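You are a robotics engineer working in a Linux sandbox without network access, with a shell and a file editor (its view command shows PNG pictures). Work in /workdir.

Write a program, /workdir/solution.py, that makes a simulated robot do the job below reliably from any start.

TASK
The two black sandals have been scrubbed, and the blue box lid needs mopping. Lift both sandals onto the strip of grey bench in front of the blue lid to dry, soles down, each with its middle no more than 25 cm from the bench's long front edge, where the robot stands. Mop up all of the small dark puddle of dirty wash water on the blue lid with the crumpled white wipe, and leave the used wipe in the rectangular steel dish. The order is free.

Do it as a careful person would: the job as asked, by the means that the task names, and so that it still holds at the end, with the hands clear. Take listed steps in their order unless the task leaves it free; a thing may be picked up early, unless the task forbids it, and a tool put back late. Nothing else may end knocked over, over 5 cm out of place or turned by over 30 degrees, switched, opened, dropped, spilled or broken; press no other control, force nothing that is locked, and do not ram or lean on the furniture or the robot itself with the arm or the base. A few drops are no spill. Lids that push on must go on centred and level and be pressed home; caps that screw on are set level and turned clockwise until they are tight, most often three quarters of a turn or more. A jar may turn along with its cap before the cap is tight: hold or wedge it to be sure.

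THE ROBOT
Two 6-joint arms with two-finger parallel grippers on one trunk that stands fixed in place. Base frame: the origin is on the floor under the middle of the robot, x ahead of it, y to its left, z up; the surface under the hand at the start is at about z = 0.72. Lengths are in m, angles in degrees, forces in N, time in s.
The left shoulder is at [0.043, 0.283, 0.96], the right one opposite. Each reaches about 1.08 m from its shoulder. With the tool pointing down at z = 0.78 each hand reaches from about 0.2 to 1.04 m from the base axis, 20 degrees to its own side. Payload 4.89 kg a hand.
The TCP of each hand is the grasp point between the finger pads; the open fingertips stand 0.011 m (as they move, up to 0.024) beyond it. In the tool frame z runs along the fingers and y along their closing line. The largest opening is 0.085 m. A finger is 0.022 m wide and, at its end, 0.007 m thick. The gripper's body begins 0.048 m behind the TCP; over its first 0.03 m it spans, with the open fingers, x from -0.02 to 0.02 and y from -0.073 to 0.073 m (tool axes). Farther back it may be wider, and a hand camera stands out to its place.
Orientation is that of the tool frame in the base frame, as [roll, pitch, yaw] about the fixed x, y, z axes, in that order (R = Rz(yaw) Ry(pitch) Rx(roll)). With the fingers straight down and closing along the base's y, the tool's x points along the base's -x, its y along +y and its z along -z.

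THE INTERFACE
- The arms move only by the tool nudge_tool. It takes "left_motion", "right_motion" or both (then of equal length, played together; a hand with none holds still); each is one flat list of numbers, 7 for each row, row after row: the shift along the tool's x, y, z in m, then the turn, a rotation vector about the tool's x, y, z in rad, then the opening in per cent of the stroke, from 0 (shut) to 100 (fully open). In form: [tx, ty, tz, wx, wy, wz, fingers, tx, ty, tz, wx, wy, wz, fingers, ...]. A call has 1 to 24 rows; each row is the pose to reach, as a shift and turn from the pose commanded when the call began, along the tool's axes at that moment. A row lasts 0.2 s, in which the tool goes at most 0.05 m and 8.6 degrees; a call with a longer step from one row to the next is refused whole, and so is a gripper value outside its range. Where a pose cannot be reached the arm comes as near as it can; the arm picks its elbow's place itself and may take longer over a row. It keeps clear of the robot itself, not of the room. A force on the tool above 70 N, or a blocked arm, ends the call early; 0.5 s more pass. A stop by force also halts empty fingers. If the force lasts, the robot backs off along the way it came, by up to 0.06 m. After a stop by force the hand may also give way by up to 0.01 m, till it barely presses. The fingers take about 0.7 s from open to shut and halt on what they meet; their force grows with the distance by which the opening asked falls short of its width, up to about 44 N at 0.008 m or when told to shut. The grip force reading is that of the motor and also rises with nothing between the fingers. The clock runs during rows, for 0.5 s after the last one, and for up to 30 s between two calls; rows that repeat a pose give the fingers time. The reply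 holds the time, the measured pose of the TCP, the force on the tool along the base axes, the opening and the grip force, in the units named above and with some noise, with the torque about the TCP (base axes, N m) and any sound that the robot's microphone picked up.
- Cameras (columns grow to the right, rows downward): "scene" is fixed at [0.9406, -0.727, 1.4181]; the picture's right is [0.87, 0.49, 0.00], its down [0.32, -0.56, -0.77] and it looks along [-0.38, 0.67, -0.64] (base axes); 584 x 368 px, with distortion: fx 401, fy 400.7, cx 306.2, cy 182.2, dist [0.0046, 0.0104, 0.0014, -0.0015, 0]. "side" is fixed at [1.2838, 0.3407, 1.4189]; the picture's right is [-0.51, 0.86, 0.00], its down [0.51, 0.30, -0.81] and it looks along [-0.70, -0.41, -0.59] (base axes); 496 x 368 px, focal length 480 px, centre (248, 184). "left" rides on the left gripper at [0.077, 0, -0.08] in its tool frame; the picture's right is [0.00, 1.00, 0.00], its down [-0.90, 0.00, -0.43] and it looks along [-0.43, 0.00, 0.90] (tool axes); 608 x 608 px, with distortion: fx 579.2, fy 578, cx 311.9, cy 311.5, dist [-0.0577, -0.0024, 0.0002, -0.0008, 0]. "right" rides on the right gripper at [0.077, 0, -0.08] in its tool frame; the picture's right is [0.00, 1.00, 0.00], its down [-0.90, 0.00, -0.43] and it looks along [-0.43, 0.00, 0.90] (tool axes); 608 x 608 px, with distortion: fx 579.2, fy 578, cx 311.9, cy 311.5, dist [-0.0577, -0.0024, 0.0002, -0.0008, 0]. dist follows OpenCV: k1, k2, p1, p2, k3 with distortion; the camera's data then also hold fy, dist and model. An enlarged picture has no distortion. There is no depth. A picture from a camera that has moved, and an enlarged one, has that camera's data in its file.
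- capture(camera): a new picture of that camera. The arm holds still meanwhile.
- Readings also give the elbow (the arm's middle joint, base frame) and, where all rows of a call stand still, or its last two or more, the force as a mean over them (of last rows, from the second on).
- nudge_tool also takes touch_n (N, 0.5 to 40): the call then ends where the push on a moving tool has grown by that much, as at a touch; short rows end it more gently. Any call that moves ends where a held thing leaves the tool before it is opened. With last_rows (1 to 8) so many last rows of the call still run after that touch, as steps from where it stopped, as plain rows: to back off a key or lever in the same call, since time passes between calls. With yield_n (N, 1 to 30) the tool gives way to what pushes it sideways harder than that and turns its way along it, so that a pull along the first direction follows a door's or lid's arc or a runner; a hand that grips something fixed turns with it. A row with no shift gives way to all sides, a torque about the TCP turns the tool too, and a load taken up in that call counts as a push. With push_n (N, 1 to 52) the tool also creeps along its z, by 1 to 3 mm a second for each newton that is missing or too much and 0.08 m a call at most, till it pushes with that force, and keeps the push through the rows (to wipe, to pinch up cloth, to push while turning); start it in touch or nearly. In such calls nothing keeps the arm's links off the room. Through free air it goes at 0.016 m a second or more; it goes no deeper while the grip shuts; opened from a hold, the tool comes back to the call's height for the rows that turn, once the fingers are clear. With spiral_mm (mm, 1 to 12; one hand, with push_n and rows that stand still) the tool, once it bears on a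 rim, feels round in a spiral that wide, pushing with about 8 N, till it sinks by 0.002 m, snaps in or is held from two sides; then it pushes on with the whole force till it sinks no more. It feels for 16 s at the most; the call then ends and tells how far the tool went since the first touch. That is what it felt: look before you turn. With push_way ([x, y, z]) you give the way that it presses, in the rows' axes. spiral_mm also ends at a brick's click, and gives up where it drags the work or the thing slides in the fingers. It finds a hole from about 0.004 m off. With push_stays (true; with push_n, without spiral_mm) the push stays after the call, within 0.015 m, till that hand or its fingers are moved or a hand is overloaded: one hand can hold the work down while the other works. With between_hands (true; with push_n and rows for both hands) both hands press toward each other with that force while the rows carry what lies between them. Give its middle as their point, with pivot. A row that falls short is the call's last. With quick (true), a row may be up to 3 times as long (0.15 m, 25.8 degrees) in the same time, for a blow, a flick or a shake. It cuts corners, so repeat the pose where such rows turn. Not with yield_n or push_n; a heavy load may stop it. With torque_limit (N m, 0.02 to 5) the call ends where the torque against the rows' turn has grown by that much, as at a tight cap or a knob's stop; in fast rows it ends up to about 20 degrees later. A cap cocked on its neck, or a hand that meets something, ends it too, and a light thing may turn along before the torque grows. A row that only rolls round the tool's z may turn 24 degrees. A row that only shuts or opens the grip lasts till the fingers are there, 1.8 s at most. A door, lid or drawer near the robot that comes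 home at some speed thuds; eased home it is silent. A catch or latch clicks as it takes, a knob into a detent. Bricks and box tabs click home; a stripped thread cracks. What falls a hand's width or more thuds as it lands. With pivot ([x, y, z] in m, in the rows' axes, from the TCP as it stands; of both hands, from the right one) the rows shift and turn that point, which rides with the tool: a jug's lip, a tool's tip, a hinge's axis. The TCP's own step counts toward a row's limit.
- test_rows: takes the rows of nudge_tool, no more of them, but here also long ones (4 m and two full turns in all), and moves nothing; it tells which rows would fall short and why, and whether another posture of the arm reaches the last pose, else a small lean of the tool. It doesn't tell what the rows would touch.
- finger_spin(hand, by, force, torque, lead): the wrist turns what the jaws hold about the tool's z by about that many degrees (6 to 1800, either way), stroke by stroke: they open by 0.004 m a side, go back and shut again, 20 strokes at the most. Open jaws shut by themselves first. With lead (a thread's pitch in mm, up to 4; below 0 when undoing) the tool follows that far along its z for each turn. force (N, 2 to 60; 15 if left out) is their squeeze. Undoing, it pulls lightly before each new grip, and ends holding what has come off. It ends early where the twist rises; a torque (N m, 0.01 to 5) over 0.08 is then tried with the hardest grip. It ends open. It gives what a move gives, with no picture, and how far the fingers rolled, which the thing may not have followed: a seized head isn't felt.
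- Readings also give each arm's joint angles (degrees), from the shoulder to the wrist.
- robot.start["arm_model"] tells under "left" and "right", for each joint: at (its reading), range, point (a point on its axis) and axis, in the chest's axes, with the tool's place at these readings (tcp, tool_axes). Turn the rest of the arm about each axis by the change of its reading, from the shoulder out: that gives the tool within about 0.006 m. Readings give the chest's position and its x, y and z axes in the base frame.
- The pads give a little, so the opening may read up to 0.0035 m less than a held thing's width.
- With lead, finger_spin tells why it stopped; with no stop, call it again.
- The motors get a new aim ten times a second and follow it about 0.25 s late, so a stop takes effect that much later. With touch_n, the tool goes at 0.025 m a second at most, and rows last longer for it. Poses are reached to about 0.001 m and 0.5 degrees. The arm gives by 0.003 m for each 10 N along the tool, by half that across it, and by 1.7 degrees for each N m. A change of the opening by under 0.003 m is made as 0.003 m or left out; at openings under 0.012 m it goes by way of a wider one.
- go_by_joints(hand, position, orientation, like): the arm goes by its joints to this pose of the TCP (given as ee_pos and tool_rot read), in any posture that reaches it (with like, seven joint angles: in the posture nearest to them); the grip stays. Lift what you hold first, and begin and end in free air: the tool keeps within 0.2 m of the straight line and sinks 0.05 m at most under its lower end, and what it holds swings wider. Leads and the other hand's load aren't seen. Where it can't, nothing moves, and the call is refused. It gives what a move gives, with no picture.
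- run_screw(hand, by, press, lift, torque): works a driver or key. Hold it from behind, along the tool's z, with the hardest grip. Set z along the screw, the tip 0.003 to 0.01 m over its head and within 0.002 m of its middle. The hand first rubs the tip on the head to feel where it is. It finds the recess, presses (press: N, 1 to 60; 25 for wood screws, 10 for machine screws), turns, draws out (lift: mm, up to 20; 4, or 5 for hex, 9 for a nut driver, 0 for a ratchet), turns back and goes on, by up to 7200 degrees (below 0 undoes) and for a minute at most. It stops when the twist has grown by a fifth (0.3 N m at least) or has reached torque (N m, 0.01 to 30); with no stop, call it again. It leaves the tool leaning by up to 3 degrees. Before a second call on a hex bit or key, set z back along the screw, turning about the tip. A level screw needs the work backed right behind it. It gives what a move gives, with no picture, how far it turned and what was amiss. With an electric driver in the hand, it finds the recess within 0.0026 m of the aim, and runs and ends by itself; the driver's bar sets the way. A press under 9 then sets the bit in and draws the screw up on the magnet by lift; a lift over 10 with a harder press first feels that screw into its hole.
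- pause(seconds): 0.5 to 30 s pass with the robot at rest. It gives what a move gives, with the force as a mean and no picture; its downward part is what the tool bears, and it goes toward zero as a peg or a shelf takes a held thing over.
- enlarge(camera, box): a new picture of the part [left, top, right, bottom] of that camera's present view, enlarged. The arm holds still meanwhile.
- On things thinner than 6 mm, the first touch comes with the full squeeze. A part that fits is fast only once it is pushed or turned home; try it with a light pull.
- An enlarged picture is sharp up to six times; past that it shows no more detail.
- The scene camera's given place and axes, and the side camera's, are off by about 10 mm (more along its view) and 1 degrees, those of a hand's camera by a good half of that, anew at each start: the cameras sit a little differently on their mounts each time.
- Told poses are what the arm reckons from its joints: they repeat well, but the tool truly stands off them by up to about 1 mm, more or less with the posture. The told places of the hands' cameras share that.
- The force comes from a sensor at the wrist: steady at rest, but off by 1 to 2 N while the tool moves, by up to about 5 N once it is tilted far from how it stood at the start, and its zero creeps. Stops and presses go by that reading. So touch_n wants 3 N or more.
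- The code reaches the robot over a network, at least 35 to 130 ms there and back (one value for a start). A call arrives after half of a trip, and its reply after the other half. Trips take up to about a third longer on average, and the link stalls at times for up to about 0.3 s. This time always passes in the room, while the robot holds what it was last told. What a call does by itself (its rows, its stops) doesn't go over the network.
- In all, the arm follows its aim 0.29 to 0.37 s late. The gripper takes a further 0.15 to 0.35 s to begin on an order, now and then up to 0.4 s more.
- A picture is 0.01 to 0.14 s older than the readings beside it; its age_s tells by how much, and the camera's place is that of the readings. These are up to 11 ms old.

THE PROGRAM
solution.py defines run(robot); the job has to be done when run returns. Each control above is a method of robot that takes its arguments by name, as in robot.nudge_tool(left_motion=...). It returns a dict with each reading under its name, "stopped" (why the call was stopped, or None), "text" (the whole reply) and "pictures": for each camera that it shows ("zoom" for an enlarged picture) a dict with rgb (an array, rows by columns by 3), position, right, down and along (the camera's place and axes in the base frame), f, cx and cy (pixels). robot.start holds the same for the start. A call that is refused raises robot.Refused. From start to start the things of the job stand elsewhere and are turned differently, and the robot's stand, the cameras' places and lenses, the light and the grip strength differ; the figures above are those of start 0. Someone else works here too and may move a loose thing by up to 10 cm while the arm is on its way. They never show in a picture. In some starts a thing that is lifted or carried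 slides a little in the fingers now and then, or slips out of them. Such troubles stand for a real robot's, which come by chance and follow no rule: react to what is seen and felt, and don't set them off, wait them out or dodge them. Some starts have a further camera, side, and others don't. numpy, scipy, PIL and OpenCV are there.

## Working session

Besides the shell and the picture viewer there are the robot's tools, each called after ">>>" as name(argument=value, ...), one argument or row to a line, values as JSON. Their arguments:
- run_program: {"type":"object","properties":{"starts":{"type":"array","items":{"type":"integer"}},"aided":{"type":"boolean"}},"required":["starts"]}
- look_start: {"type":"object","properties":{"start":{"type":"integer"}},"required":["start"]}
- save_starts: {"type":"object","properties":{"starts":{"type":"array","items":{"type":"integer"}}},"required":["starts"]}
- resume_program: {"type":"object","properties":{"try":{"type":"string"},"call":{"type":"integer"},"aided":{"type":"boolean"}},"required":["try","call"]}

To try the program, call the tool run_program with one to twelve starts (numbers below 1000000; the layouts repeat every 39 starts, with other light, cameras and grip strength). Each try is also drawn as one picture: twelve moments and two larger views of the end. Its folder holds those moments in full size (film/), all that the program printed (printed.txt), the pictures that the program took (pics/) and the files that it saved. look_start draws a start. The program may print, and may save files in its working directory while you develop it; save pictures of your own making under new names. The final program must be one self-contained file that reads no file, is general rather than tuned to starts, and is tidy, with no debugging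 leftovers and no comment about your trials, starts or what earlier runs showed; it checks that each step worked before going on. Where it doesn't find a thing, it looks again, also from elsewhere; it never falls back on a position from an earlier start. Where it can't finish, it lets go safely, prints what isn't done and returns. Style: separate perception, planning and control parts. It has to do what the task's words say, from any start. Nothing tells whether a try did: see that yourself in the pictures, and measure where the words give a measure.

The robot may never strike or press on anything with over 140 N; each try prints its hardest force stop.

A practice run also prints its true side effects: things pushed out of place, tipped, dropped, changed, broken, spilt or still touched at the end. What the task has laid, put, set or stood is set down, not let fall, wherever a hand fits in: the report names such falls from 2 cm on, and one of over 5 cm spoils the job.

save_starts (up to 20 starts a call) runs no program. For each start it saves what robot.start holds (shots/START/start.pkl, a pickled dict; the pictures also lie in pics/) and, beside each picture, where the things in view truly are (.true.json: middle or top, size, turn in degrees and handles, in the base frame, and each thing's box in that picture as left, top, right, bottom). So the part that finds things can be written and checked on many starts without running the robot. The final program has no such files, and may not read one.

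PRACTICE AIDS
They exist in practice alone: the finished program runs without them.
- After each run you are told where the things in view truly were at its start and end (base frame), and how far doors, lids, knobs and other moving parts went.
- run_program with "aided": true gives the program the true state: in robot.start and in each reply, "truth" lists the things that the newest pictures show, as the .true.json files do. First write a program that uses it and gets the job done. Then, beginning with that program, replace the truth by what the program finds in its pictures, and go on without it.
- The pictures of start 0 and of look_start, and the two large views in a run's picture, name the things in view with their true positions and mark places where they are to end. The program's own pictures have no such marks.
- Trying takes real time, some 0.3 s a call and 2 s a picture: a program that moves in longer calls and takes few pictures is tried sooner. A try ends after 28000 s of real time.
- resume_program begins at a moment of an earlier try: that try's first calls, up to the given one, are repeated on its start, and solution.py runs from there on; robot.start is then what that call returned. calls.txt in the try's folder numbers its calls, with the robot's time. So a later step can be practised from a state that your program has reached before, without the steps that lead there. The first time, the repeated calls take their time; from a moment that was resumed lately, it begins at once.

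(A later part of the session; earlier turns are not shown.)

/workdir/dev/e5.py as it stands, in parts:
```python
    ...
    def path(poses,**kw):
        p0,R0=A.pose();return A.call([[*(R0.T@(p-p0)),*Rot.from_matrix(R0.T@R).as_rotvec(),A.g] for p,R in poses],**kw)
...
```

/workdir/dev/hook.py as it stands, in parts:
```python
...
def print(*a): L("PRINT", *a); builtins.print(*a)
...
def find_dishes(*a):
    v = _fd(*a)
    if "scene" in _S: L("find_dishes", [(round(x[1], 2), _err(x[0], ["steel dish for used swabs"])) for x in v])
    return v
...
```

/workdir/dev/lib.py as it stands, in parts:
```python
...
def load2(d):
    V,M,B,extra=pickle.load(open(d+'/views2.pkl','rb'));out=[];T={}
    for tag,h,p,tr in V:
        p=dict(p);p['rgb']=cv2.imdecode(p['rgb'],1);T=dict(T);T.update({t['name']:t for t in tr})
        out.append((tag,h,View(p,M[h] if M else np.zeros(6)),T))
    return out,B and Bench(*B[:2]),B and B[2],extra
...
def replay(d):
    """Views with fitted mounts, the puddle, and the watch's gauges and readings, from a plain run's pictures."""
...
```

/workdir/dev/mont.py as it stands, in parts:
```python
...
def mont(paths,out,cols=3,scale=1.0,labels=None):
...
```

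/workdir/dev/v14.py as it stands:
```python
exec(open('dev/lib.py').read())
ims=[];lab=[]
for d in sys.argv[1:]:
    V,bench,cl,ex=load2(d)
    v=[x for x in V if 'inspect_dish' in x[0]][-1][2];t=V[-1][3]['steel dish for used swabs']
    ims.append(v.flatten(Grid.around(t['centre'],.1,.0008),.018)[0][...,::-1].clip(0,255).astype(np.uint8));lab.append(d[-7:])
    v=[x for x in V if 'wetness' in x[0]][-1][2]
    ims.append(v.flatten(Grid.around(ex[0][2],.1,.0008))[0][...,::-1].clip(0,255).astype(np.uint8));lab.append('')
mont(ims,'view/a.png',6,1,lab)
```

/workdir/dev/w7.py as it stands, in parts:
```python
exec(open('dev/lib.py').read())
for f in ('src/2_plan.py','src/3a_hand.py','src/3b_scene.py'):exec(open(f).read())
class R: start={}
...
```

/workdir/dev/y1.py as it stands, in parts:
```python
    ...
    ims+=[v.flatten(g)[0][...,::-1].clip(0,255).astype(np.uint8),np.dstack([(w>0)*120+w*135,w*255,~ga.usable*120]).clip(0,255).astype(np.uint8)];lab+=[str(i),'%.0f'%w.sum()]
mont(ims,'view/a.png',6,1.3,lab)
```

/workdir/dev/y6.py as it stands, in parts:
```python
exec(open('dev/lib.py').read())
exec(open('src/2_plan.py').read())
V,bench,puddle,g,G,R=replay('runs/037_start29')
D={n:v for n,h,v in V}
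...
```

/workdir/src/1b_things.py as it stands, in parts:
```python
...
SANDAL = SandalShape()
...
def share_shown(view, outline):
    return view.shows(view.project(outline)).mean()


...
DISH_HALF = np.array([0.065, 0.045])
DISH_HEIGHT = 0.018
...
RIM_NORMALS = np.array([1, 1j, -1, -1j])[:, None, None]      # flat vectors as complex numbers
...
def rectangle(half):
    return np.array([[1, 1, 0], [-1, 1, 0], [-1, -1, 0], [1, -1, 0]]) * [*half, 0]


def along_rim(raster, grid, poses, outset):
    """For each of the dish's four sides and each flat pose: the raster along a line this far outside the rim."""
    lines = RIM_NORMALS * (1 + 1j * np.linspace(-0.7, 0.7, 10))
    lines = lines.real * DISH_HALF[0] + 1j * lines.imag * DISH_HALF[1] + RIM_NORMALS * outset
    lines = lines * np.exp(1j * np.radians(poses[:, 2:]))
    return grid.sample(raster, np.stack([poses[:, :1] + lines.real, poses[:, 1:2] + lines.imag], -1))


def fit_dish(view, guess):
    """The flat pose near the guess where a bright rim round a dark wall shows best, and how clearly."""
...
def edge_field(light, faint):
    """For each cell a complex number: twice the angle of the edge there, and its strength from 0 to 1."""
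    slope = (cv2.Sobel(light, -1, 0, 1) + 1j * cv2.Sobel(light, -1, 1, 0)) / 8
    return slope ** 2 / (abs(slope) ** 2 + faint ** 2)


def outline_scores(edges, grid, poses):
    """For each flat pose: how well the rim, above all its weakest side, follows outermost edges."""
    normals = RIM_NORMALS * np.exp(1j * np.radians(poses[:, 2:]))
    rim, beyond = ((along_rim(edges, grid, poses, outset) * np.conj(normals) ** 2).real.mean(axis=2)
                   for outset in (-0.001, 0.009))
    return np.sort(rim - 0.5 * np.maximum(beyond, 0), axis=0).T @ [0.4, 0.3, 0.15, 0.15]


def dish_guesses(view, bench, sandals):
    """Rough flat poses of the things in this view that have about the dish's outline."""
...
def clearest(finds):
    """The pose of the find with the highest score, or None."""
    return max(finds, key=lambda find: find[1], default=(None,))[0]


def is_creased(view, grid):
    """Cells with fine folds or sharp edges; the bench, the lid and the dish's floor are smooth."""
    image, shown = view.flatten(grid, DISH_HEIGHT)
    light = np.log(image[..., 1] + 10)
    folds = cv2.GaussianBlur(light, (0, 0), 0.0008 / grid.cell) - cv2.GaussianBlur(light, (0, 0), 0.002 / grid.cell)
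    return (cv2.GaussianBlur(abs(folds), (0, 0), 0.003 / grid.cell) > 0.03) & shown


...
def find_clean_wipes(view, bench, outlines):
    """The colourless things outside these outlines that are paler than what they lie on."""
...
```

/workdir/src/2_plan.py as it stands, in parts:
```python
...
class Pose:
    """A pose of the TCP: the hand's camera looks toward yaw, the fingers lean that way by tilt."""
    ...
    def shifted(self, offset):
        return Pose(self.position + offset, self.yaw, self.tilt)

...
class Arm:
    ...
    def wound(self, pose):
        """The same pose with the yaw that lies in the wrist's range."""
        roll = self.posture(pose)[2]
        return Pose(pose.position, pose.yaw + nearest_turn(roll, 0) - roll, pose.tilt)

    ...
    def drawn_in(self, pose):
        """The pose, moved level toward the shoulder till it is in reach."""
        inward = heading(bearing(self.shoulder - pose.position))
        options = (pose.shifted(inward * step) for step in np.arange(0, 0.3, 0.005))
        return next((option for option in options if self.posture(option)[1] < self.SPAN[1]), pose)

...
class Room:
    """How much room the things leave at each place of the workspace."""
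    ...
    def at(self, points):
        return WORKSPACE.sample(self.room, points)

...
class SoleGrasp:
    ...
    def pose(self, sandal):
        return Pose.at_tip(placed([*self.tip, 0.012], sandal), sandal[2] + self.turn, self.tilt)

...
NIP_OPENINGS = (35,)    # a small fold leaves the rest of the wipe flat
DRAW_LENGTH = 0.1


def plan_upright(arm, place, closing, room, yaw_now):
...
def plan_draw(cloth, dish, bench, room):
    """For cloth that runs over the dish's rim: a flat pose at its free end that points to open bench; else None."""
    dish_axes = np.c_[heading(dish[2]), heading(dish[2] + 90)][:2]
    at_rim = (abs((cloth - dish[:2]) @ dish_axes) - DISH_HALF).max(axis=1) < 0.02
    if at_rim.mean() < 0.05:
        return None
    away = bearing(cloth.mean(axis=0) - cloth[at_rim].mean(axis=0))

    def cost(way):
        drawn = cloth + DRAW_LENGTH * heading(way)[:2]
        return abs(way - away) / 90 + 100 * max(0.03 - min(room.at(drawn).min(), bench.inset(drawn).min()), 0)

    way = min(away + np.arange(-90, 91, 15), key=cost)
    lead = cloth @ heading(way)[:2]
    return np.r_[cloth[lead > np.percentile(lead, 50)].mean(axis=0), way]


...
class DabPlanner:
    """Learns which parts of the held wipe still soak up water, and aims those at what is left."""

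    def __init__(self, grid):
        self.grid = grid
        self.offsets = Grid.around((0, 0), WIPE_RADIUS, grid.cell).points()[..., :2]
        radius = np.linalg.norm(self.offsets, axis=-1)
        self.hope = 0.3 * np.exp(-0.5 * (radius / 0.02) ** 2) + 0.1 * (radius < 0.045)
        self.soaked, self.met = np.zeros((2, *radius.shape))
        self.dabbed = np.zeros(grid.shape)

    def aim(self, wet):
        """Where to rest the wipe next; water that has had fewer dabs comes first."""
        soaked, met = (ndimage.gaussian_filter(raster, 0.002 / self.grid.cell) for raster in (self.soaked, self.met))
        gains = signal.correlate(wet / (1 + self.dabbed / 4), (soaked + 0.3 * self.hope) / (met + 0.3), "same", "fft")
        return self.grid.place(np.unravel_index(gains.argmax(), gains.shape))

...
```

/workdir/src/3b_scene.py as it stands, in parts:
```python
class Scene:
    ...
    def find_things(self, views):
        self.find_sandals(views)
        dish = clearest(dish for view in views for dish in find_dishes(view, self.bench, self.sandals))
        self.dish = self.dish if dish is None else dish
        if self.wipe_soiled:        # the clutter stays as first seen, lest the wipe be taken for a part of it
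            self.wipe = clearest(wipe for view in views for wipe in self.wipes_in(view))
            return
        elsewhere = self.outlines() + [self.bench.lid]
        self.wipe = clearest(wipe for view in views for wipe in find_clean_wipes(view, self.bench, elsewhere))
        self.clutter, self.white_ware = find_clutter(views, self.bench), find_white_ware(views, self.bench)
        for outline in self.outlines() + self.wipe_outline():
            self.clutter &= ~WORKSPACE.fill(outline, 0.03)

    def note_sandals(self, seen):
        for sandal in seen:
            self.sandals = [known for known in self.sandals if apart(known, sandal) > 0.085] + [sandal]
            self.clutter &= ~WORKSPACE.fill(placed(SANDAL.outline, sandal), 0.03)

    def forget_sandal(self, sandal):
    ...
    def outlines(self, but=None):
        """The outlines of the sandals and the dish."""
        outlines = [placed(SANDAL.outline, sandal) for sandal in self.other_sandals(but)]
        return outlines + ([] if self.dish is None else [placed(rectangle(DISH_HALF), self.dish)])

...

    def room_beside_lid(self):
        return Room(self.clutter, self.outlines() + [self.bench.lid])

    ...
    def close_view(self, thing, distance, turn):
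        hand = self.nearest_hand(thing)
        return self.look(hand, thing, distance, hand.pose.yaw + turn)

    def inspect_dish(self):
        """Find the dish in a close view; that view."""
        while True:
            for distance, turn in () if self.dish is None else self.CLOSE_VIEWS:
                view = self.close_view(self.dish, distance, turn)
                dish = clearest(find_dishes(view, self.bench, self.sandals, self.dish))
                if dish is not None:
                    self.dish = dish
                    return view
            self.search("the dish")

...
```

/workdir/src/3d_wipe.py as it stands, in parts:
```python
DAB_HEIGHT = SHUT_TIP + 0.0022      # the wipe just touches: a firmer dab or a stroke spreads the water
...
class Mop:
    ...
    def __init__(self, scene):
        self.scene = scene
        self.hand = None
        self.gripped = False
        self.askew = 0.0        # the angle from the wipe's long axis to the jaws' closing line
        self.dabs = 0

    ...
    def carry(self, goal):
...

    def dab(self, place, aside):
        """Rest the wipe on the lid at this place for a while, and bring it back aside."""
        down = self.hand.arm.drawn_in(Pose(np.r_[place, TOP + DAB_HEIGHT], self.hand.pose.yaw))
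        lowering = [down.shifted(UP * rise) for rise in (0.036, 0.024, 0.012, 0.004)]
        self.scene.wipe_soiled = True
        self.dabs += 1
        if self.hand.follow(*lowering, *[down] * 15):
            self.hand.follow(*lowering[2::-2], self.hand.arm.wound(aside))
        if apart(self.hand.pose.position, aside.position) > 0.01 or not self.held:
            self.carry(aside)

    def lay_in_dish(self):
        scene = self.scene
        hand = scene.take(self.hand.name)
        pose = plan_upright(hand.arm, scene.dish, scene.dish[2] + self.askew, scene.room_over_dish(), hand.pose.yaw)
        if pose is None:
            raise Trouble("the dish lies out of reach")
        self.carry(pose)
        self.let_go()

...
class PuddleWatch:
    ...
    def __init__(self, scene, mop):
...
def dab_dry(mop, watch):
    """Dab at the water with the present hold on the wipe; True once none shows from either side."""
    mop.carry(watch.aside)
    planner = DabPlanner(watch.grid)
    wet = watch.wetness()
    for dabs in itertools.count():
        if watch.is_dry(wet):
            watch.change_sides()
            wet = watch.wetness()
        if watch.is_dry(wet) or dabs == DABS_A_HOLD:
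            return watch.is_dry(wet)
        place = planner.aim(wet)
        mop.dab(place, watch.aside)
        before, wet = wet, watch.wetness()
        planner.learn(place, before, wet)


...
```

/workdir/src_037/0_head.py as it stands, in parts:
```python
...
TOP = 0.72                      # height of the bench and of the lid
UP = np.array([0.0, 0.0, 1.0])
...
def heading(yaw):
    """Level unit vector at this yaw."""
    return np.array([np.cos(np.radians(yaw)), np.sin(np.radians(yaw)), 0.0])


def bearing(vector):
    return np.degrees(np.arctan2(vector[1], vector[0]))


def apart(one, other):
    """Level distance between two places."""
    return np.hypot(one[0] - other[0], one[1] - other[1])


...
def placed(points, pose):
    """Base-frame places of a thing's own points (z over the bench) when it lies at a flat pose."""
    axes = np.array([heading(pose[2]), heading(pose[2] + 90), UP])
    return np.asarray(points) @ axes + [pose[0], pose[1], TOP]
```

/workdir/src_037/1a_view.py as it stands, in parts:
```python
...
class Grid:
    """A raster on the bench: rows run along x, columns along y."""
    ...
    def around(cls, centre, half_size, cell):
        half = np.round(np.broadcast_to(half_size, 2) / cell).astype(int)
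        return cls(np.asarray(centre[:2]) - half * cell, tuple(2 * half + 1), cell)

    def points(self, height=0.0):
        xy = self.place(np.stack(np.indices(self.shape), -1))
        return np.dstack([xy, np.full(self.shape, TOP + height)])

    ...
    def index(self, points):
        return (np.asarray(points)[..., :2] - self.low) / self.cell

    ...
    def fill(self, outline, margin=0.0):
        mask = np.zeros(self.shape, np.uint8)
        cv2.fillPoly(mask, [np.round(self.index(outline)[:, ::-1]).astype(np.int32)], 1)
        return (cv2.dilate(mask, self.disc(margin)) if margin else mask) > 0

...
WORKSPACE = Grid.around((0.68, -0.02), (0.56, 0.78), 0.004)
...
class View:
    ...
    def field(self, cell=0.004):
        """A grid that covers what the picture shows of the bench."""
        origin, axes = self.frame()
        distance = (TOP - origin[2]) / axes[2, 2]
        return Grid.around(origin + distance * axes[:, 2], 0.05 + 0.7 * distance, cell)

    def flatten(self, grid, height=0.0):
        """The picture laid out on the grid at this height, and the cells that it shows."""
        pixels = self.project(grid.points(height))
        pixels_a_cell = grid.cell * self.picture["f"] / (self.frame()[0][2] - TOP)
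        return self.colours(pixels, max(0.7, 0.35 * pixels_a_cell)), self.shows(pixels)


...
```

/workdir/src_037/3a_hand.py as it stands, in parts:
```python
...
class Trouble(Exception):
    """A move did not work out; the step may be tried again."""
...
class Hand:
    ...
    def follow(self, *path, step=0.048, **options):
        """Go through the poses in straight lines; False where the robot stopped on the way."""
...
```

View /workdir/runs/038_start29/film.png

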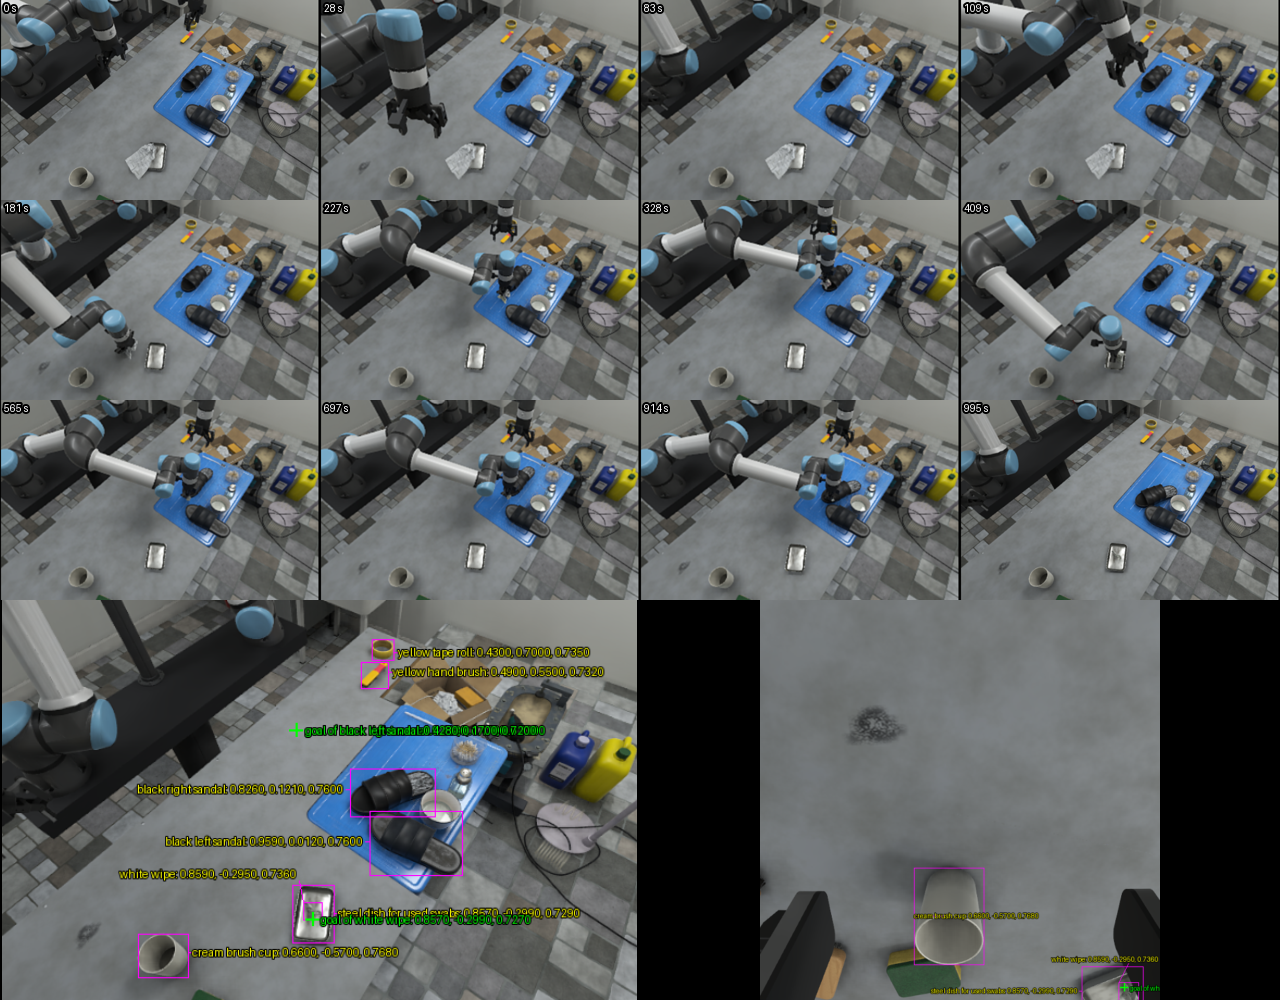

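```bash
cd /workdir; grep -E "things|find_dishes|inspect_wipe|plan_draw|plan_pinch|PRINT|overhang" runs/038_start68/log.txt | cut -c1-220 | sed 's/np.float[0-9]*//g' | head -50; cat > dev/y7.py <<'E'
exec(open('dev/lib.py').read())
true=np.array([.85,-.298,-60.])
sets=[]
V,bench,puddle,g,G,R=replay('runs/037_start29');sets.append(('037',[('s',v) for n,h,v in V[:8]]+[('c',v) for n,h,v in V if n in(148,150)],bench))
for d in('runs/038_start29','runs/038_start68'):
    V,B,cl,ex=load2(d);k=[i for i,x in enumerate(V) if x[0].startswith('pinch')][0]
    sets.append((d,[(x[0][-14:],x[2]) for x in V[:k] if 'mount' not in x[0]],B))
for name,vs,B in sets:
    for tag,v in vs:
        sh=share_shown(v,placed(rectangle(DISH_HALF),true))
        if sh<.7:continue
        gs=dish_guesses(v,B,[])
        grid=v.field();image,shown=v.flatten(grid,DISH_HEIGHT);colour=np.log(image+10)
        edges=ndimage.gaussian_filter(edge_field(colour[...,1],.04)*ndimage.binary_erosion(shown)*(np.ptp(colour,axis=-1)<.5),.7)
        P=true+np.array(list(itertools.product((-.004,0,.004),(-.004,0,.004),(-4,0,4))))
        n=RIM_NORMALS*np.exp(1j*np.radians(true[None,2:]))
        rim=(along_rim(edges,grid,true[None],-.001)*np.conj(n)**2).real.mean(axis=2)[:,0]
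        print(name,tag,sh,'true fit %.2f'%fit_dish(v,true)[1],'outline %.2f'%outline_scores(edges,grid,P).max(),rim.round(2),[('%.0f mm'%(1e3*apart(x,true)),'%.2f'%outline_scores(edges,grid,x[None])[0],'%.2f'%fit_dish(v,x)[1]) for x in gs])
E
python3 dev/y7.py; grep -h -A1 " dab \[" runs/035_start*/log.txt | grep -o "F \[[^]]*\]" | awk -F'[][,]' '{print $4}' | sort -n | tail -5 | tr '\n' ' '
```

```text
  67.9 things [0.29  0.198 0.   ] [0.7305 0.077 ] ['ERR [-0.4  1.1] dyaw -0.0 tilt 0 z 0.76', 'ERR [-0.9 -1.4] dyaw 2.8 tilt 0 z 0.76'] dish ERR [-1.3  0.6] dyaw 0.0 tilt 0 z 0.729 wipe [  0.7841  -0.3752 121.0871] ERR [
  88.8 find_dishes [((0.42), 'ERR [-0.7  1.5] dyaw 0.0 tilt 0 z 0.729'), ((0.44), 'ERR [-1.3  0.6] dyaw 0.0 tilt 0 z 0.729')]
  90.9 inspect_wipe [  0.7851  -0.3773 124.5846] ERR [-22.9 -42.3] dyaw -55.4 tilt None z 0.737 cpu 0.1
  90.9 plan_draw [   0.779    -0.3899 -138.4733]  cpu 0.0
  90.9 plan_pinch [Pose(position=([ 0.779 , -0.3899,  0.788 ]), yaw=(-48.473313558529895), tilt=0.0), 35]  cpu 0.0
 120.6 inspect_wipe [ 0.7291 -0.4077 96.3374] ERR [ -4.9 -11.7] dyaw -83.7 tilt None z 0.732 cpu 0.1
 120.6 plan_draw None  cpu 0.0
 120.6 plan_pinch [Pose(position=([ 0.7291, -0.4077,  0.788 ]), yaw=(6.337432531848094), tilt=0.0), 100]  cpu 0.0
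 364.7 PRINT The water is slow to go; taking the wipe anew.
 388.3 find_dishes [((0.57), 'ERR [-1.4  0.3] dyaw 0.0 tilt 0 z 0.729'), ((0.57), 'ERR [-1.3  0.6] dyaw 0.0 tilt 0 z 0.729')]
 388.3 wipe_overhang 6.2e-05  cpu 0.6
 388.3 inspect_wipe [  0.8611  -0.2897 119.7294] ERR [5.1 2.3] dyaw -60.3 tilt None z 0.744 cpu 0.6
 388.3 plan_pinch [Pose(position=([ 0.8611, -0.2897,  0.788 ]), yaw=(29.72937077624755), tilt=0.0), 100]  cpu 0.0
 394.3 find_dishes [((0.54), 'ERR [-0.5  0.7] dyaw 0.0 tilt 0 z 0.729'), ((0.55), 'ERR [-1.3  0.6] dyaw 0.0 tilt 0 z 0.729')]
 394.3 wipe_overhang 6.8e-05  cpu 0.6
 394.3 inspect_wipe [  0.8611  -0.2896 120.0038] ERR [5.1 2.4] dyaw -60.0 tilt None z 0.744 cpu 0.6
 617.6 PRINT The water is slow to go; taking the wipe anew.
 641.2 find_dishes [((0.53), 'ERR [-0.8 -0.1] dyaw 0.5 tilt 0 z 0.729'), ((0.54), 'ERR [-1.3  0.6] dyaw 0.5 tilt 0 z 0.729')]
 641.2 wipe_overhang 6.5e-05  cpu 0.6
 641.2 inspect_wipe [   0.8383   -0.3061 -148.3309] ERR [-2.7 -4.1] dyaw 31.7 tilt None z 0.74 cpu 0.6
 641.2 plan_pinch [Pose(position=([ 0.8383, -0.3061,  0.788 ]), yaw=(31.669146281139803), tilt=0.0), 70]  cpu 0.0
 647.0 find_dishes [((0.55), 'ERR [-1.  -0.1] dyaw 0.5 tilt 0 z 0.729'), ((0.54), 'ERR [-1.3  0.6] dyaw 0.5 tilt 0 z 0.729')]
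 647.0 wipe_overhang 6.9e-05  cpu 0.6
 647.0 inspect_wipe [   0.8381   -0.3062 -151.3716] ERR [-2.9 -4.2] dyaw 28.6 tilt None z 0.74 cpu 0.6
 873.4 find_dishes [((0.59), 'ERR [-0.5  1.1] dyaw 0.5 tilt 0 z 0.729'), ((0.61), 'ERR [-1.   0.9] dyaw 0.5 tilt 0 z 0.729')]
 873.4 wipe_overhang 0.0  cpu 0.8
 877.6 PRINT Done: both sandals on the strip.
 877.6 PRINT Not done: the puddle mopped up.
 877.6 PRINT Done: the wipe in the dish.
037 s 0.75 true fit 0.45 outline 0.17 [0.58 0.03 0.54 0.13] [('317 mm', '0.38', '0.16'), ('93 mm', '0.24', '0.12'), ('344 mm', '0.23', '0.12')]
037 s 1.0 true fit 0.36 outline 0.22 [0.52 0.62 0.6  0.02] [('17 mm', '0.32', '0.36'), ('336 mm', '0.24', '0.21'), ('359 mm', '0.24', '0.25')]
037 c 1.0 true fit 0.44 outline 0.26 [0.41 0.82 0.73 0.07] [('13 mm', '0.29', '0.43'), ('39 mm', '0.19', '0.16'), ('34 mm', '0.18', '0.13')]
037 c 1.0 true fit 0.45 outline 0.29 [0.49 0.83 0.72 0.07] [('10 mm', '0.31', '0.30'), ('36 mm', '0.22', '0.19'), ('96 mm', '0.21', '0.12')]
runs/038_start29 /survey/search 0.75 true fit 0.48 outline 0.15 [0.58 0.01 0.58 0.05] [('320 mm', '0.37', '0.16'), ('348 mm', '0.24', '0.13'), ('97 mm', '0.23', '0.13')]
runs/038_start29 /survey/search 1.0 true fit 0.34 outline 0.19 [ 0.45  0.6   0.6  -0.03] [('17 mm', '0.30', '0.34'), ('328 mm', '0.27', '0.21'), ('319 mm', '0.21', '0.21')]
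runs/038_start29 /survey/search 0.75 true fit 0.47 outline 0.24 [0.57 0.76 0.16 0.1 ] [('317 mm', '0.36', '0.16'), ('12 mm', '0.26', '0.48'), ('98 mm', '0.22', '0.13')]
runs/038_start29 /survey/search 1.0 true fit 0.34 outline 0.18 [0.38 0.54 0.63 0.02] [('336 mm', '0.45', '0.20'), ('359 mm', '0.35', '0.23'), ('327 mm', '0.34', '0.20')]
runs/038_start29 w/inspect_dish 1.0 true fit 0.42 outline 0.26 [0.36 0.72 0.7  0.04] [('18 mm', '0.28', '0.43'), ('45 mm', '0.20', '0.14'), ('37 mm', '0.17', '0.13')]
runs/038_start29 w/inspect_wipe 0.75 true fit 0.47 outline 0.32 [0.45 0.83 0.61 0.1 ] [('7 mm', '0.27', '0.45'), ('93 mm', '0.23', '0.12'), ('40 mm', '0.19', '0.19')]
runs/038_start68 /survey/search 0.75 true fit 0.47 outline 0.16 [0.51 0.08 0.56 0.07] [('320 mm', '0.36', '0.15'), ('97 mm', '0.25', '0.12'), ('347 mm', '0.23', '0.12')]
runs/038_start68 /survey/search 1.0 true fit 0.35 outline 0.21 [0.58 0.67 0.5  0.03] [('17 mm', '0.33', '0.36'), ('360 mm', '0.25', '0.22'), ('329 mm', '0.24', '0.19')]
runs/038_start68 w/inspect_dish 1.0 true fit 0.44 outline 0.23 [0.4  0.79 0.65 0.04] [('18 mm', '0.30', '0.42'), ('44 mm', '0.19', '0.15'), ('39 mm', '0.15', '0.13')]
runs/038_start68 w/inspect_wipe 1.0 true fit 0.48 outline 0.28 [0.49 0.84 0.7  0.06] [('7 mm', '0.30', '0.31'), ('94 mm', '0.21', '0.12'), ('38 mm', '0.19', '0.18')]
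 3.1  3.1  3.1  3.7  3.8 
```

```bash
cd /workdir; cat > dev/y8.py <<'E'
exec(open('dev/lib.py').read())
dish=np.array([.85,-.298,-60.]);ims=[];lab=[]
for d in('runs/038_start29','runs/038_start68'):
    V,B,cl,ex=load2(d);k=[i for i,x in enumerate(V) if x[0].startswith('pinch')][1]
    for tag,h,v,T in V[k-4:k]:
        g=Grid.around((.78,-.35),.16,.001);im=v.flatten(g)[0][...,::-1].clip(0,255).astype(np.uint8).copy()
        ws=find_clean_wipes(v,B,[placed(rectangle(DISH_HALF),dish)])
        for w in ws:
            for p in g.index(w[3]).round().astype(int):
                if 0<=min(p) and max(p)<321:im[p[0],p[1]]=(0,0,255)
            o=(w[3]-dish[:2])@np.c_[heading(dish[2]),heading(dish[2]+90)][:2]
            print(d,tag,w[:3],((abs(o)-DISH_HALF).max(axis=1)<0.02).mean())
        gg=Grid.around(dish,.14,.001);print('  floor',is_creased(v,gg)[gg.fill(placed(rectangle(DISH_HALF-.02),dish))].mean())
        ims.append(im);lab.append(d[-2:]+tag[-14:])
mont(ims,'view/a.png',4,1.05,lab)
E
python3 dev/y8.py
```

```text
runs/038_start29 look/close_view/inspect_dish (array([  0.7896,  -0.3705, 119.1485]), np.float64(0.007136), np.False_) 0.10272536687631027
  floor 0.31160851437349135
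runs/038_start29 look/close_view/inspect_wipe (array([  0.7957,  -0.3926, 149.2848]), np.float64(0.00464), np.True_) 0.056074766355140186
  floor 0.24182576256308974
runs/038_start29 pinch/draw_off_dish/fetch (array([  0.7774,  -0.3804, 115.419 ]), np.float64(0.0038399999999999997), np.True_) 0.0
  floor 0.13495720868992758
runs/038_start29 look/close_view/inspect_wipe (array([ 0.7072, -0.3461, 97.6942]), np.float64(0.011583999999999999), np.True_) 0.0
  floor 0.0
runs/038_start68 look/close_view/inspect_dish (array([  0.7863,  -0.3772, 128.8004]), np.float64(0.007535999999999999), np.False_) 0.14959016393442623
  floor 0.3059030063638359
runs/038_start68 look/close_view/inspect_wipe (array([  0.7828,  -0.3721, 119.0201]), np.float64(0.008159999999999999), np.True_) 0.13284132841328414
  floor 0.19815668202764977
runs/038_start68 pinch/draw_off_dish/fetch (array([  0.7888,  -0.3786, 126.2265]), np.float64(0.008527999999999999), np.False_) 0.12431444241316271
  floor 0.0048277375466315555
runs/038_start68 look/close_view/inspect_wipe (array([ 0.7291, -0.4077, 96.3374]), np.float64(0.012384), np.True_) 0.0
  floor 0.0
```

View /workdir/view/a.png

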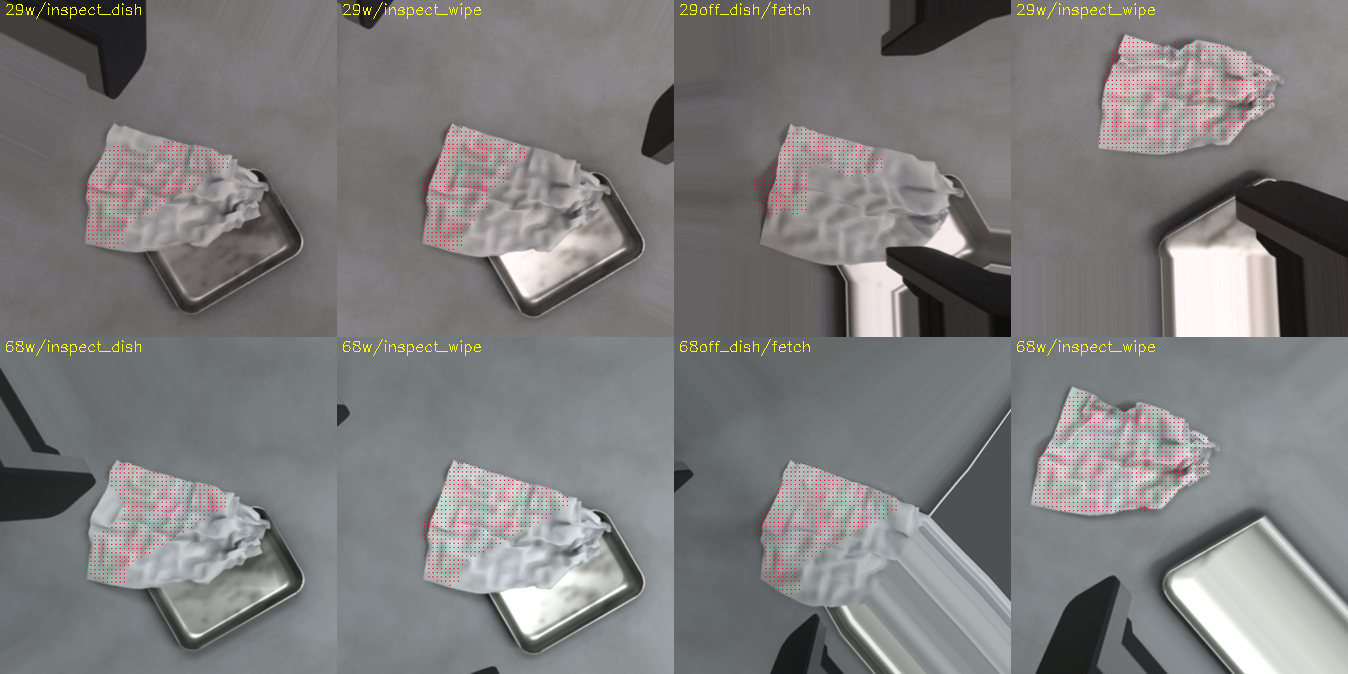

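```bash
cd /workdir; python3 - <<'E'
def sub(f,a,b):
    s=open(f).read();assert s.count(a)==1,(f,a,s.count(a));open(f,'w').write(s.replace(a,b))
f='src/2_plan.py'
sub(f,'''    """For cloth that runs over the dish's rim: a flat pose at its free end that points to open bench; else None."""
    dish_axes = np.c_[heading(dish[2]), heading(dish[2] + 90)][:2]
    at_rim = (abs((cloth - dish[:2]) @ dish_axes) - DISH_HALF).max(axis=1) < 0.02
    if at_rim.mean() < 0.05:
        return None
    away = bearing(cloth.mean(axis=0) - cloth[at_rim].mean(axis=0))
''','''    """Where the cloth beside the dish is only a part of the wipe: its free end, pointing to open bench; else None."""
    if cv2.contourArea(cv2.convexHull(cloth.astype(np.float32))) > WHOLE_WIPE or apart(cloth.T, dish).min() > 0.11:
        return None
    away = bearing(cloth.mean(axis=0) - dish[:2])
''')
sub(f,'DRAW_LENGTH = 0.1\n','DRAW_LENGTH = 0.1\nWHOLE_WIPE = 0.012      # m2 that the wipe covers at least where all of it lies on the bench\n')
sub(f,'''    def __init__(self, grid):
        self.grid = grid
        self.offsets''','''    def __init__(self, grid, room):
        self.grid = grid
        self.free = room.at(grid.points()) > 0.04
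        self.offsets''')
sub(f,'np.unravel_index(gains.argmax(), gains.shape))','np.unravel_index((gains * self.free).argmax(), gains.shape))')
f='src/3b_scene.py'
sub(f,'''            self.clutter &= ~WORKSPACE.fill(outline, 0.03)

''','''            self.unclutter(outline)

    def unclutter(self, outline):
        """Take a known thing and its shadow out of the clutter."""
        self.clutter &= ~WORKSPACE.fill(outline, 0.03)

''')
sub(f,'''            self.clutter &= ~WORKSPACE.fill(placed(SANDAL.outline, sandal), 0.03)
''','''            self.unclutter(placed(SANDAL.outline, sandal))
''')
sub(f,'''    def room_beside_lid(self):
''','''    def room_on_lid(self):
        return Room(self.white_ware, self.outlines())

    def room_beside_lid(self):
''')
sub(f,'''        """Find the dish in a close view; that view."""
        while True:
            for distance, turn in () if self.dish is None else self.CLOSE_VIEWS:
                view = self.close_view(self.dish, distance, turn)
                dish = clearest(find_dishes(view, self.bench, self.sandals, self.dish))
                if dish is not None:
                    self.dish = dish
                    return view
''','''        """Find the dish in a close view; that view. A dish that has not shown may lie partly under the wipe."""
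        while True:
            near = self.wipe if self.dish is None else self.dish
            for distance, turn in () if near is None else self.CLOSE_VIEWS:
                view = self.close_view(near, distance, turn)
                dish = clearest(find_dishes(view, self.bench, self.sandals, near))
                if dish is not None:
                    self.dish = dish
                    self.unclutter(placed(rectangle(DISH_HALF), dish))
                    return view
''')
f='src/3d_wipe.py'
s=open(f).read();i=s.index('    def dab(self');j=s.index('    def lay_in_dish')
s=s[:i]+'''    def dab(self, place, aside):
        """Rest the wipe on the lid at this place for a while, and bring it back aside."""
        hand = self.hand
        down = hand.arm.drawn_in(Pose(np.r_[place, TOP + DAB_HEIGHT], hand.pose.yaw))
        above = down.shifted(UP * 0.036)
        self.scene.wipe_soiled = True
        self.dabs += 1
        if hand.follow(above):
            hand.follow(*[down] * 14, step=0.0065, touch_n=12, last_rows=8)
        blocked = hand.pose.position[2] > down.position[2] + 0.01
        hand.follow(down.shifted(UP * 0.012) if not blocked else above, above, hand.arm.wound(aside))
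        if apart(hand.pose.position, aside.position) > 0.01 or not self.held:
            self.carry(aside)
        if blocked:
            raise Trouble("the wipe met something above the lid")

'''+s[j:]
s=s.replace("hand.follow(down.shifted(UP * 0.012) if not blocked else above, above, hand.arm.wound(aside))","hand.follow(hand.pose.shifted(UP * 0.012), above, hand.arm.wound(aside))")
s=s.replace('DabPlanner(watch.grid)','DabPlanner(watch.grid, mop.scene.room_on_lid())')
open(f,'w').write(s)
E
cat > dev/y9.py <<'E'
exec(open('dev/lib.py').read())
A=lambda w:round(cv2.contourArea(cv2.convexHull(w[3].astype(np.float32))),4)
out=[]
for f in sorted(glob.glob('runs/03[3458]_*/views2.pkl')):
    d=os.path.dirname(f);V,B,cl,ex=load2(d)
    for tag,h,v,T in V:
        if tag.endswith('inspect_wipe') and 'overhang' not in tag:
            t=T['steel dish for used swabs'];dish=np.r_[t['centre'][:2],t['yaw']]
            ws=find_clean_wipes(v,B,[placed(rectangle(DISH_HALF),dish)]);w=max(ws,key=lambda w:w[1])
            out.append('%s:%s'%(d.split('start')[1],A(w)));break
print(*out)
E
python3 dev/y9.py; dev/build.sh dev/hook.py
```

```text
0:0.0144 1:0.0148 11:0.0139 13:0.0148 18:0.0146 19:0.0147 2:0.0148 20:0.0144 24:0.015 5:0.0146 7:0.0148 8:0.0144 10:0.0143 14:0.0148 15:0.0147 17:0.0146 18:0.0143 21:0.0147 23:0.0144 25:0.0145 3:0.0145 4:0.0144 6:0.0144 9:0.0148 12:0.0141 15:0.0149 16:0.0143 17:0.0144 22:0.0142 4:0.0143 41:0.0136 44:0.0148 52:0.0155 56:0.0148 58:0.0146 6:0.0148 29:0.0071 68:0.0093
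1790 solution.py
```

>>> run_program(
  starts=[29,68,8],
  aided=true,
)

```text
start 29: the program ran to its end; ended at 539 s after 243 calls; force stops 0; side effects: none; picture: runs/039_start29/film.png
truly, at the start (base frame, m): black right sandal middle [0.755, 0.246, 0.76], turned -99.0 degrees; bench front top [0.428, 0.17, 0.72], turned -90.0 degrees; black left sandal middle [0.957, 0.015, 0.76], turned 179.0 degrees; white wipe middle [0.808, -0.335, 0.737], its own corners [[0.802, -0.257, 0.731], [0.738, -0.4, 0.722], [0.851, -0.428, 0.72], [0.826, -0.262, 0.727]], 60% lying open; steel dish for used swabs middle [0.85, -0.298, 0.729], turned -60.0 degrees; pale blue toothbrush middle [0.77, 0.45, 0.727], turned 0.0 degrees; cotton swab middle [0.918, 0.389, 0.747], turned -74.0 degrees; yellow hand brush middle [0.49, 0.55, 0.732], turned -90.0 degrees; cotton swab middle [0.915, 0.395, 0.743], turned -99.0 degrees; cotton swab middle [0.917, 0.384, 0.741], turned -66.0 degrees; steel pump dish middle [0.98, 0.242, 0.815], slid to -0.0 (shut 0.0, open 0.006); cotton swab middle [0.92, 0.394, 0.743], turned -99.0 degrees; cotton swab middle [0.921, 0.386, 0.741], turned -66.0 degrees; cotton swab middle [0.926, 0.397, 0.746], turned -99.0 degrees; cotton swab middle [0.917, 0.399, 0.738], turned -112.0 degrees; cotton swab middle [0.921, 0.38, 0.735], turned -51.0 degrees
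truly, at the end (base frame, m): black right sandal middle [0.457, 0.315, 0.76], turned -179.0 degrees; bench front top [0.428, 0.17, 0.72], turned -90.0 degrees; black left sandal middle [0.458, 0.075, 0.76], turned -180.0 degrees; white wipe middle [0.848, -0.308, 0.739], its own corners [[0.864, -0.36, 0.736], [0.862, -0.258, 0.752], [0.792, -0.266, 0.729], [0.841, -0.359, 0.729]], 25% lying open; steel dish for used swabs middle [0.85, -0.298, 0.729], turned -60.0 degrees; yellow hand brush middle [0.49, 0.55, 0.732], turned -90.0 degrees; yellow tape roll middle [0.43, 0.7, 0.735], turned -90.0 degrees; cream brush cup middle [0.66, -0.57, 0.768], turned -90.0 degrees
truly, parts that move: steel pump dish slides from 0 (shut) to 6 (open) mm: -0 at the start, -0 to -0 on the way, -0 at the end
Done: both sandals on the strip.
Done: the puddle mopped up.
Done: the wipe in the dish.

start 68: the program ran to its end; ended at 467 s after 220 calls; force stops 0; side effects: none; picture: runs/039_start68/film.png
truly, at the start (base frame, m): black right sandal middle [0.755, 0.246, 0.76], turned -99.0 degrees; bench front top [0.428, 0.17, 0.72], turned -90.0 degrees; black left sandal middle [0.957, 0.015, 0.76], turned 179.0 degrees; white wipe middle [0.808, -0.335, 0.737], its own corners [[0.802, -0.257, 0.731], [0.738, -0.4, 0.722], [0.851, -0.428, 0.72], [0.826, -0.262, 0.727]], 60% lying open; steel dish for used swabs middle [0.85, -0.298, 0.729], turned -60.0 degrees
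truly, at the end (base frame, m): black right sandal middle [0.457, 0.316, 0.76], turned 180.0 degrees; bench front top [0.428, 0.17, 0.72], turned -90.0 degrees; black left sandal middle [0.46, 0.097, 0.76], turned 180.0 degrees; white wipe middle [0.853, -0.289, 0.74], its own corners [[0.831, -0.24, 0.737], [0.844, -0.344, 0.739], [0.911, -0.328, 0.729], [0.854, -0.235, 0.728]], 25% lying open; steel dish for used swabs middle [0.85, -0.298, 0.729], turned -60.0 degrees; yellow hand brush middle [0.49, 0.55, 0.732], turned -90.0 degrees; yellow tape roll middle [0.43, 0.7, 0.735], turned -90.0 degrees; cream brush cup middle [0.66, -0.57, 0.768], turned -90.0 degrees
truly, parts that move: steel pump dish slides from 0 (shut) to 6 (open) mm: -0 at the start, -0 to -0 on the way, -0 at the end; stain remover spray trigger turns from 0 (shut) to 20 (open) degrees: -0 at the start, -0 to -0 on the way, -0 at the end
Done: both sandals on the strip.
Done: the puddle mopped up.
Done: the wipe in the dish.

start 8: the program ran to its end; ended at 346 s after 170 calls; force stops 0; side effects: none; picture: runs/039_start8/film.png
truly, at the start (base frame, m): black right sandal middle [0.716, 0.259, 0.76], turned 136.0 degrees; bench front top [0.378, 0.17, 0.72], turned -90.0 degrees; black left sandal middle [0.813, -0.058, 0.76], turned -6.0 degrees; white wipe middle [0.759, -0.335, 0.731], its own corners [[0.755, -0.255, 0.727], [0.687, -0.401, 0.722], [0.801, -0.433, 0.72], [0.78, -0.261, 0.725]], 62% lying open; steel dish for used swabs middle [0.655, -0.254, 0.729], turned 173.0 degrees; cream brush cup middle [0.61, -0.57, 0.768], turned -90.0 degrees; pale blue toothbrush middle [0.72, 0.45, 0.727], turned 0.0 degrees; sponge middle [0.75,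 -0.61, 0.736]; steel pump dish middle [0.93, 0.242, 0.815], slid to -0.0 (shut 0.0, open 0.006); steel pump collar middle [0.93, 0.242, 0.768], turned -81.0 degrees; cotton swab middle [0.868, 0.389, 0.747], turned -74.0 degrees; cotton swab middle [0.865, 0.395, 0.743], turned -99.0 degrees; cotton swab middle [0.867, 0.384, 0.741], turned -66.0 degrees; cotton swab middle [0.87, 0.394, 0.743], turned -99.0 degrees; cotton swab middle [0.871, 0.386, 0.741], turned -66.0 degrees; cotton swab middle [0.871, 0.38, 0.735], turned -51.0 degrees
truly, at the end (base frame, m): black right sandal middle [0.409, 0.318, 0.76], turned 180.0 degrees; bench front top [0.378, 0.17, 0.72], turned -90.0 degrees; black left sandal middle [0.411, 0.075, 0.76], turned -1.0 degrees; white wipe middle [0.65, -0.251, 0.74], its own corners [[0.596, -0.255, 0.736], [0.699, -0.279, 0.742], [0.718, -0.222, 0.73], [0.6, -0.235, 0.728]], 26% lying open; steel dish for used swabs middle [0.655, -0.254, 0.729], turned 173.0 degrees; yellow hand brush middle [0.44, 0.55, 0.732], turned -90.0 degrees; cream brush cup middle [0.61, -0.57, 0.768], turned -90.0 degrees; yellow tape roll middle [0.38, 0.7, 0.735], turned -90.0 degrees
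truly, parts that move: steel pump dish slides from 0 (shut) to 6 (open) mm: -0 at the start, -0 to -0 on the way, -0 at the end
Done: both sandals on the strip.
Done: the puddle mopped up.
Done: the wipe in the dish.
```

```bash
cd /workdir; for d in runs/039_start*; do echo $d; grep -E "plan_draw|overhang|PRINT|inspect_wipe" $d/log.txt | cut -c1-150; grep " wet " $d/log.txt | awk '{printf "%s ",$3}'; echo; done; grep -A4 " dab \[" runs/039_start8/log.txt | sed -n 1,16p | cut -c1-220; python3 dev/v14.py runs/039_start*
```

```text
runs/039_start29
 277.2 inspect_wipe [  0.784   -0.3754 122.2317] ERR [-24.  -40.4] dyaw -57.8 tilt None z 0.737 cpu 0.1
 277.2 plan_draw [   0.7861   -0.3952 -126.9309]  cpu 0.0
 325.0 inspect_wipe [  0.7427  -0.4219 102.3361] ERR [ -2.3 -14.9] dyaw -77.7 tilt None z 0.732 cpu 0.1
 325.0 plan_draw None  cpu 0.0
 524.5 wipe_overhang 2.2e-05  cpu 0.5
 539.4 PRINT Done: both sandals on the strip.
 539.4 PRINT Done: the puddle mopped up.
 539.4 PRINT Done: the wipe in the dish.
1834 1607 1232 1063 954 806 725 324 231 170 80 16 18 15 11 1 1 
runs/039_start68
 273.1 inspect_wipe [  0.7843  -0.3733 121.519 ] ERR [-23.7 -38.3] dyaw -58.5 tilt None z 0.737 cpu 0.1
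 273.1 plan_draw [   0.7855   -0.394  -127.0229]  cpu 0.0
 301.8 inspect_wipe [ 0.7289 -0.432  94.6974] ERR [ -6.1 -14. ] dyaw -85.3 tilt None z 0.732 cpu 0.1
 301.8 plan_draw None  cpu 0.0
 453.1 wipe_overhang 5.1e-05  cpu 0.6
 467.1 PRINT Done: both sandals on the strip.
 467.1 PRINT Done: the puddle mopped up.
 467.1 PRINT Done: the wipe in the dish.
1847 1565 1252 1094 839 738 684 481 237 109 34 2 2 
runs/039_start8
 188.2 inspect_wipe [ 0.7553 -0.3472 84.9542] ERR [ -3.7 -12.2] dyaw 85.0 tilt None z 0.731 cpu 0.1
 188.2 plan_draw None  cpu 0.0
 333.2 wipe_overhang 0.0  cpu 0.5
 345.8 PRINT Done: both sandals on the strip.
 345.8 PRINT Done: the puddle mopped up.
 345.8 PRINT Done: the wipe in the dish.
1821 1531 1192 1014 882 566 450 210 74 29 8 1 1 
 215.0 dab [-1. -1.]
 216.7    #109 right [0.6815, 0.0791, 0.7818] F [-0.8, 0.4, -0.2] w 0.0021 7.3   W[0.683 0.084 0.768 lo23 top82] 
 221.4    #110 right [0.6813, 0.0791, 0.7468] F [-0.6, 0.1, 1.6] w 0.0021 7.0 {'touch_n': 12, 'last_rows': 8}  W[0.683 0.084 0.736 lo4 top47] 
 223.3    #111 right [0.6827, -0.0896, 0.7872] F [-1.1, 1.0, 0.2] w 0.0021 6.6   W[0.685 -0.084 0.773 lo28 top88] 
 223.3 wet 1531 max 1.00 clarity 0.91
 223.3 dab [ 8. 25.]
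 226.1    #113 right [0.691, 0.1051, 0.7811] F [0.0, 0.2, 0.3] w 0.0021 7.3   W[0.693 0.110 0.767 lo22 top81] 
 231.7    #114 right [0.6905, 0.1053, 0.7466] F [0.1, -0.3, 1.7] w 0.0021 7.2 {'touch_n': 12, 'last_rows': 8}  W[0.693 0.110 0.736 lo4 top47] 
 233.9    #115 right [0.6816, -0.0895, 0.7876] F [-0.4, 0.8, -0.3] w 0.0021 7.3   W[0.684 -0.084 0.773 lo28 top88] 
 233.9 wet 1192 max 0.95 clarity 0.91
 233.9 dab [14. 10.]
 235.5    #117 right [0.6964, 0.0911, 0.7821] F [-0.7, 0.0, -0.2] w 0.0021 6.8   W[0.698 0.096 0.767 lo21 top82] 
 240.2    #118 right [0.6972, 0.0901, 0.7462] F [-0.4, 0.4, 2.8] w 0.0021 6.7 {'touch_n': 12, 'last_rows': 8}  W[0.699 0.095 0.735 lo4 top47] 
 242.2    #119 right [0.6823, -0.0899, 0.7879] F [-0.9, 0.0, 0.0] w 0.0021 7.7   W[0.684 -0.085 0.773 lo28 top88] 
 242.2 wet 1014 max 0.95 clarity 0.91
 242.2 dab [24.  0.]
```

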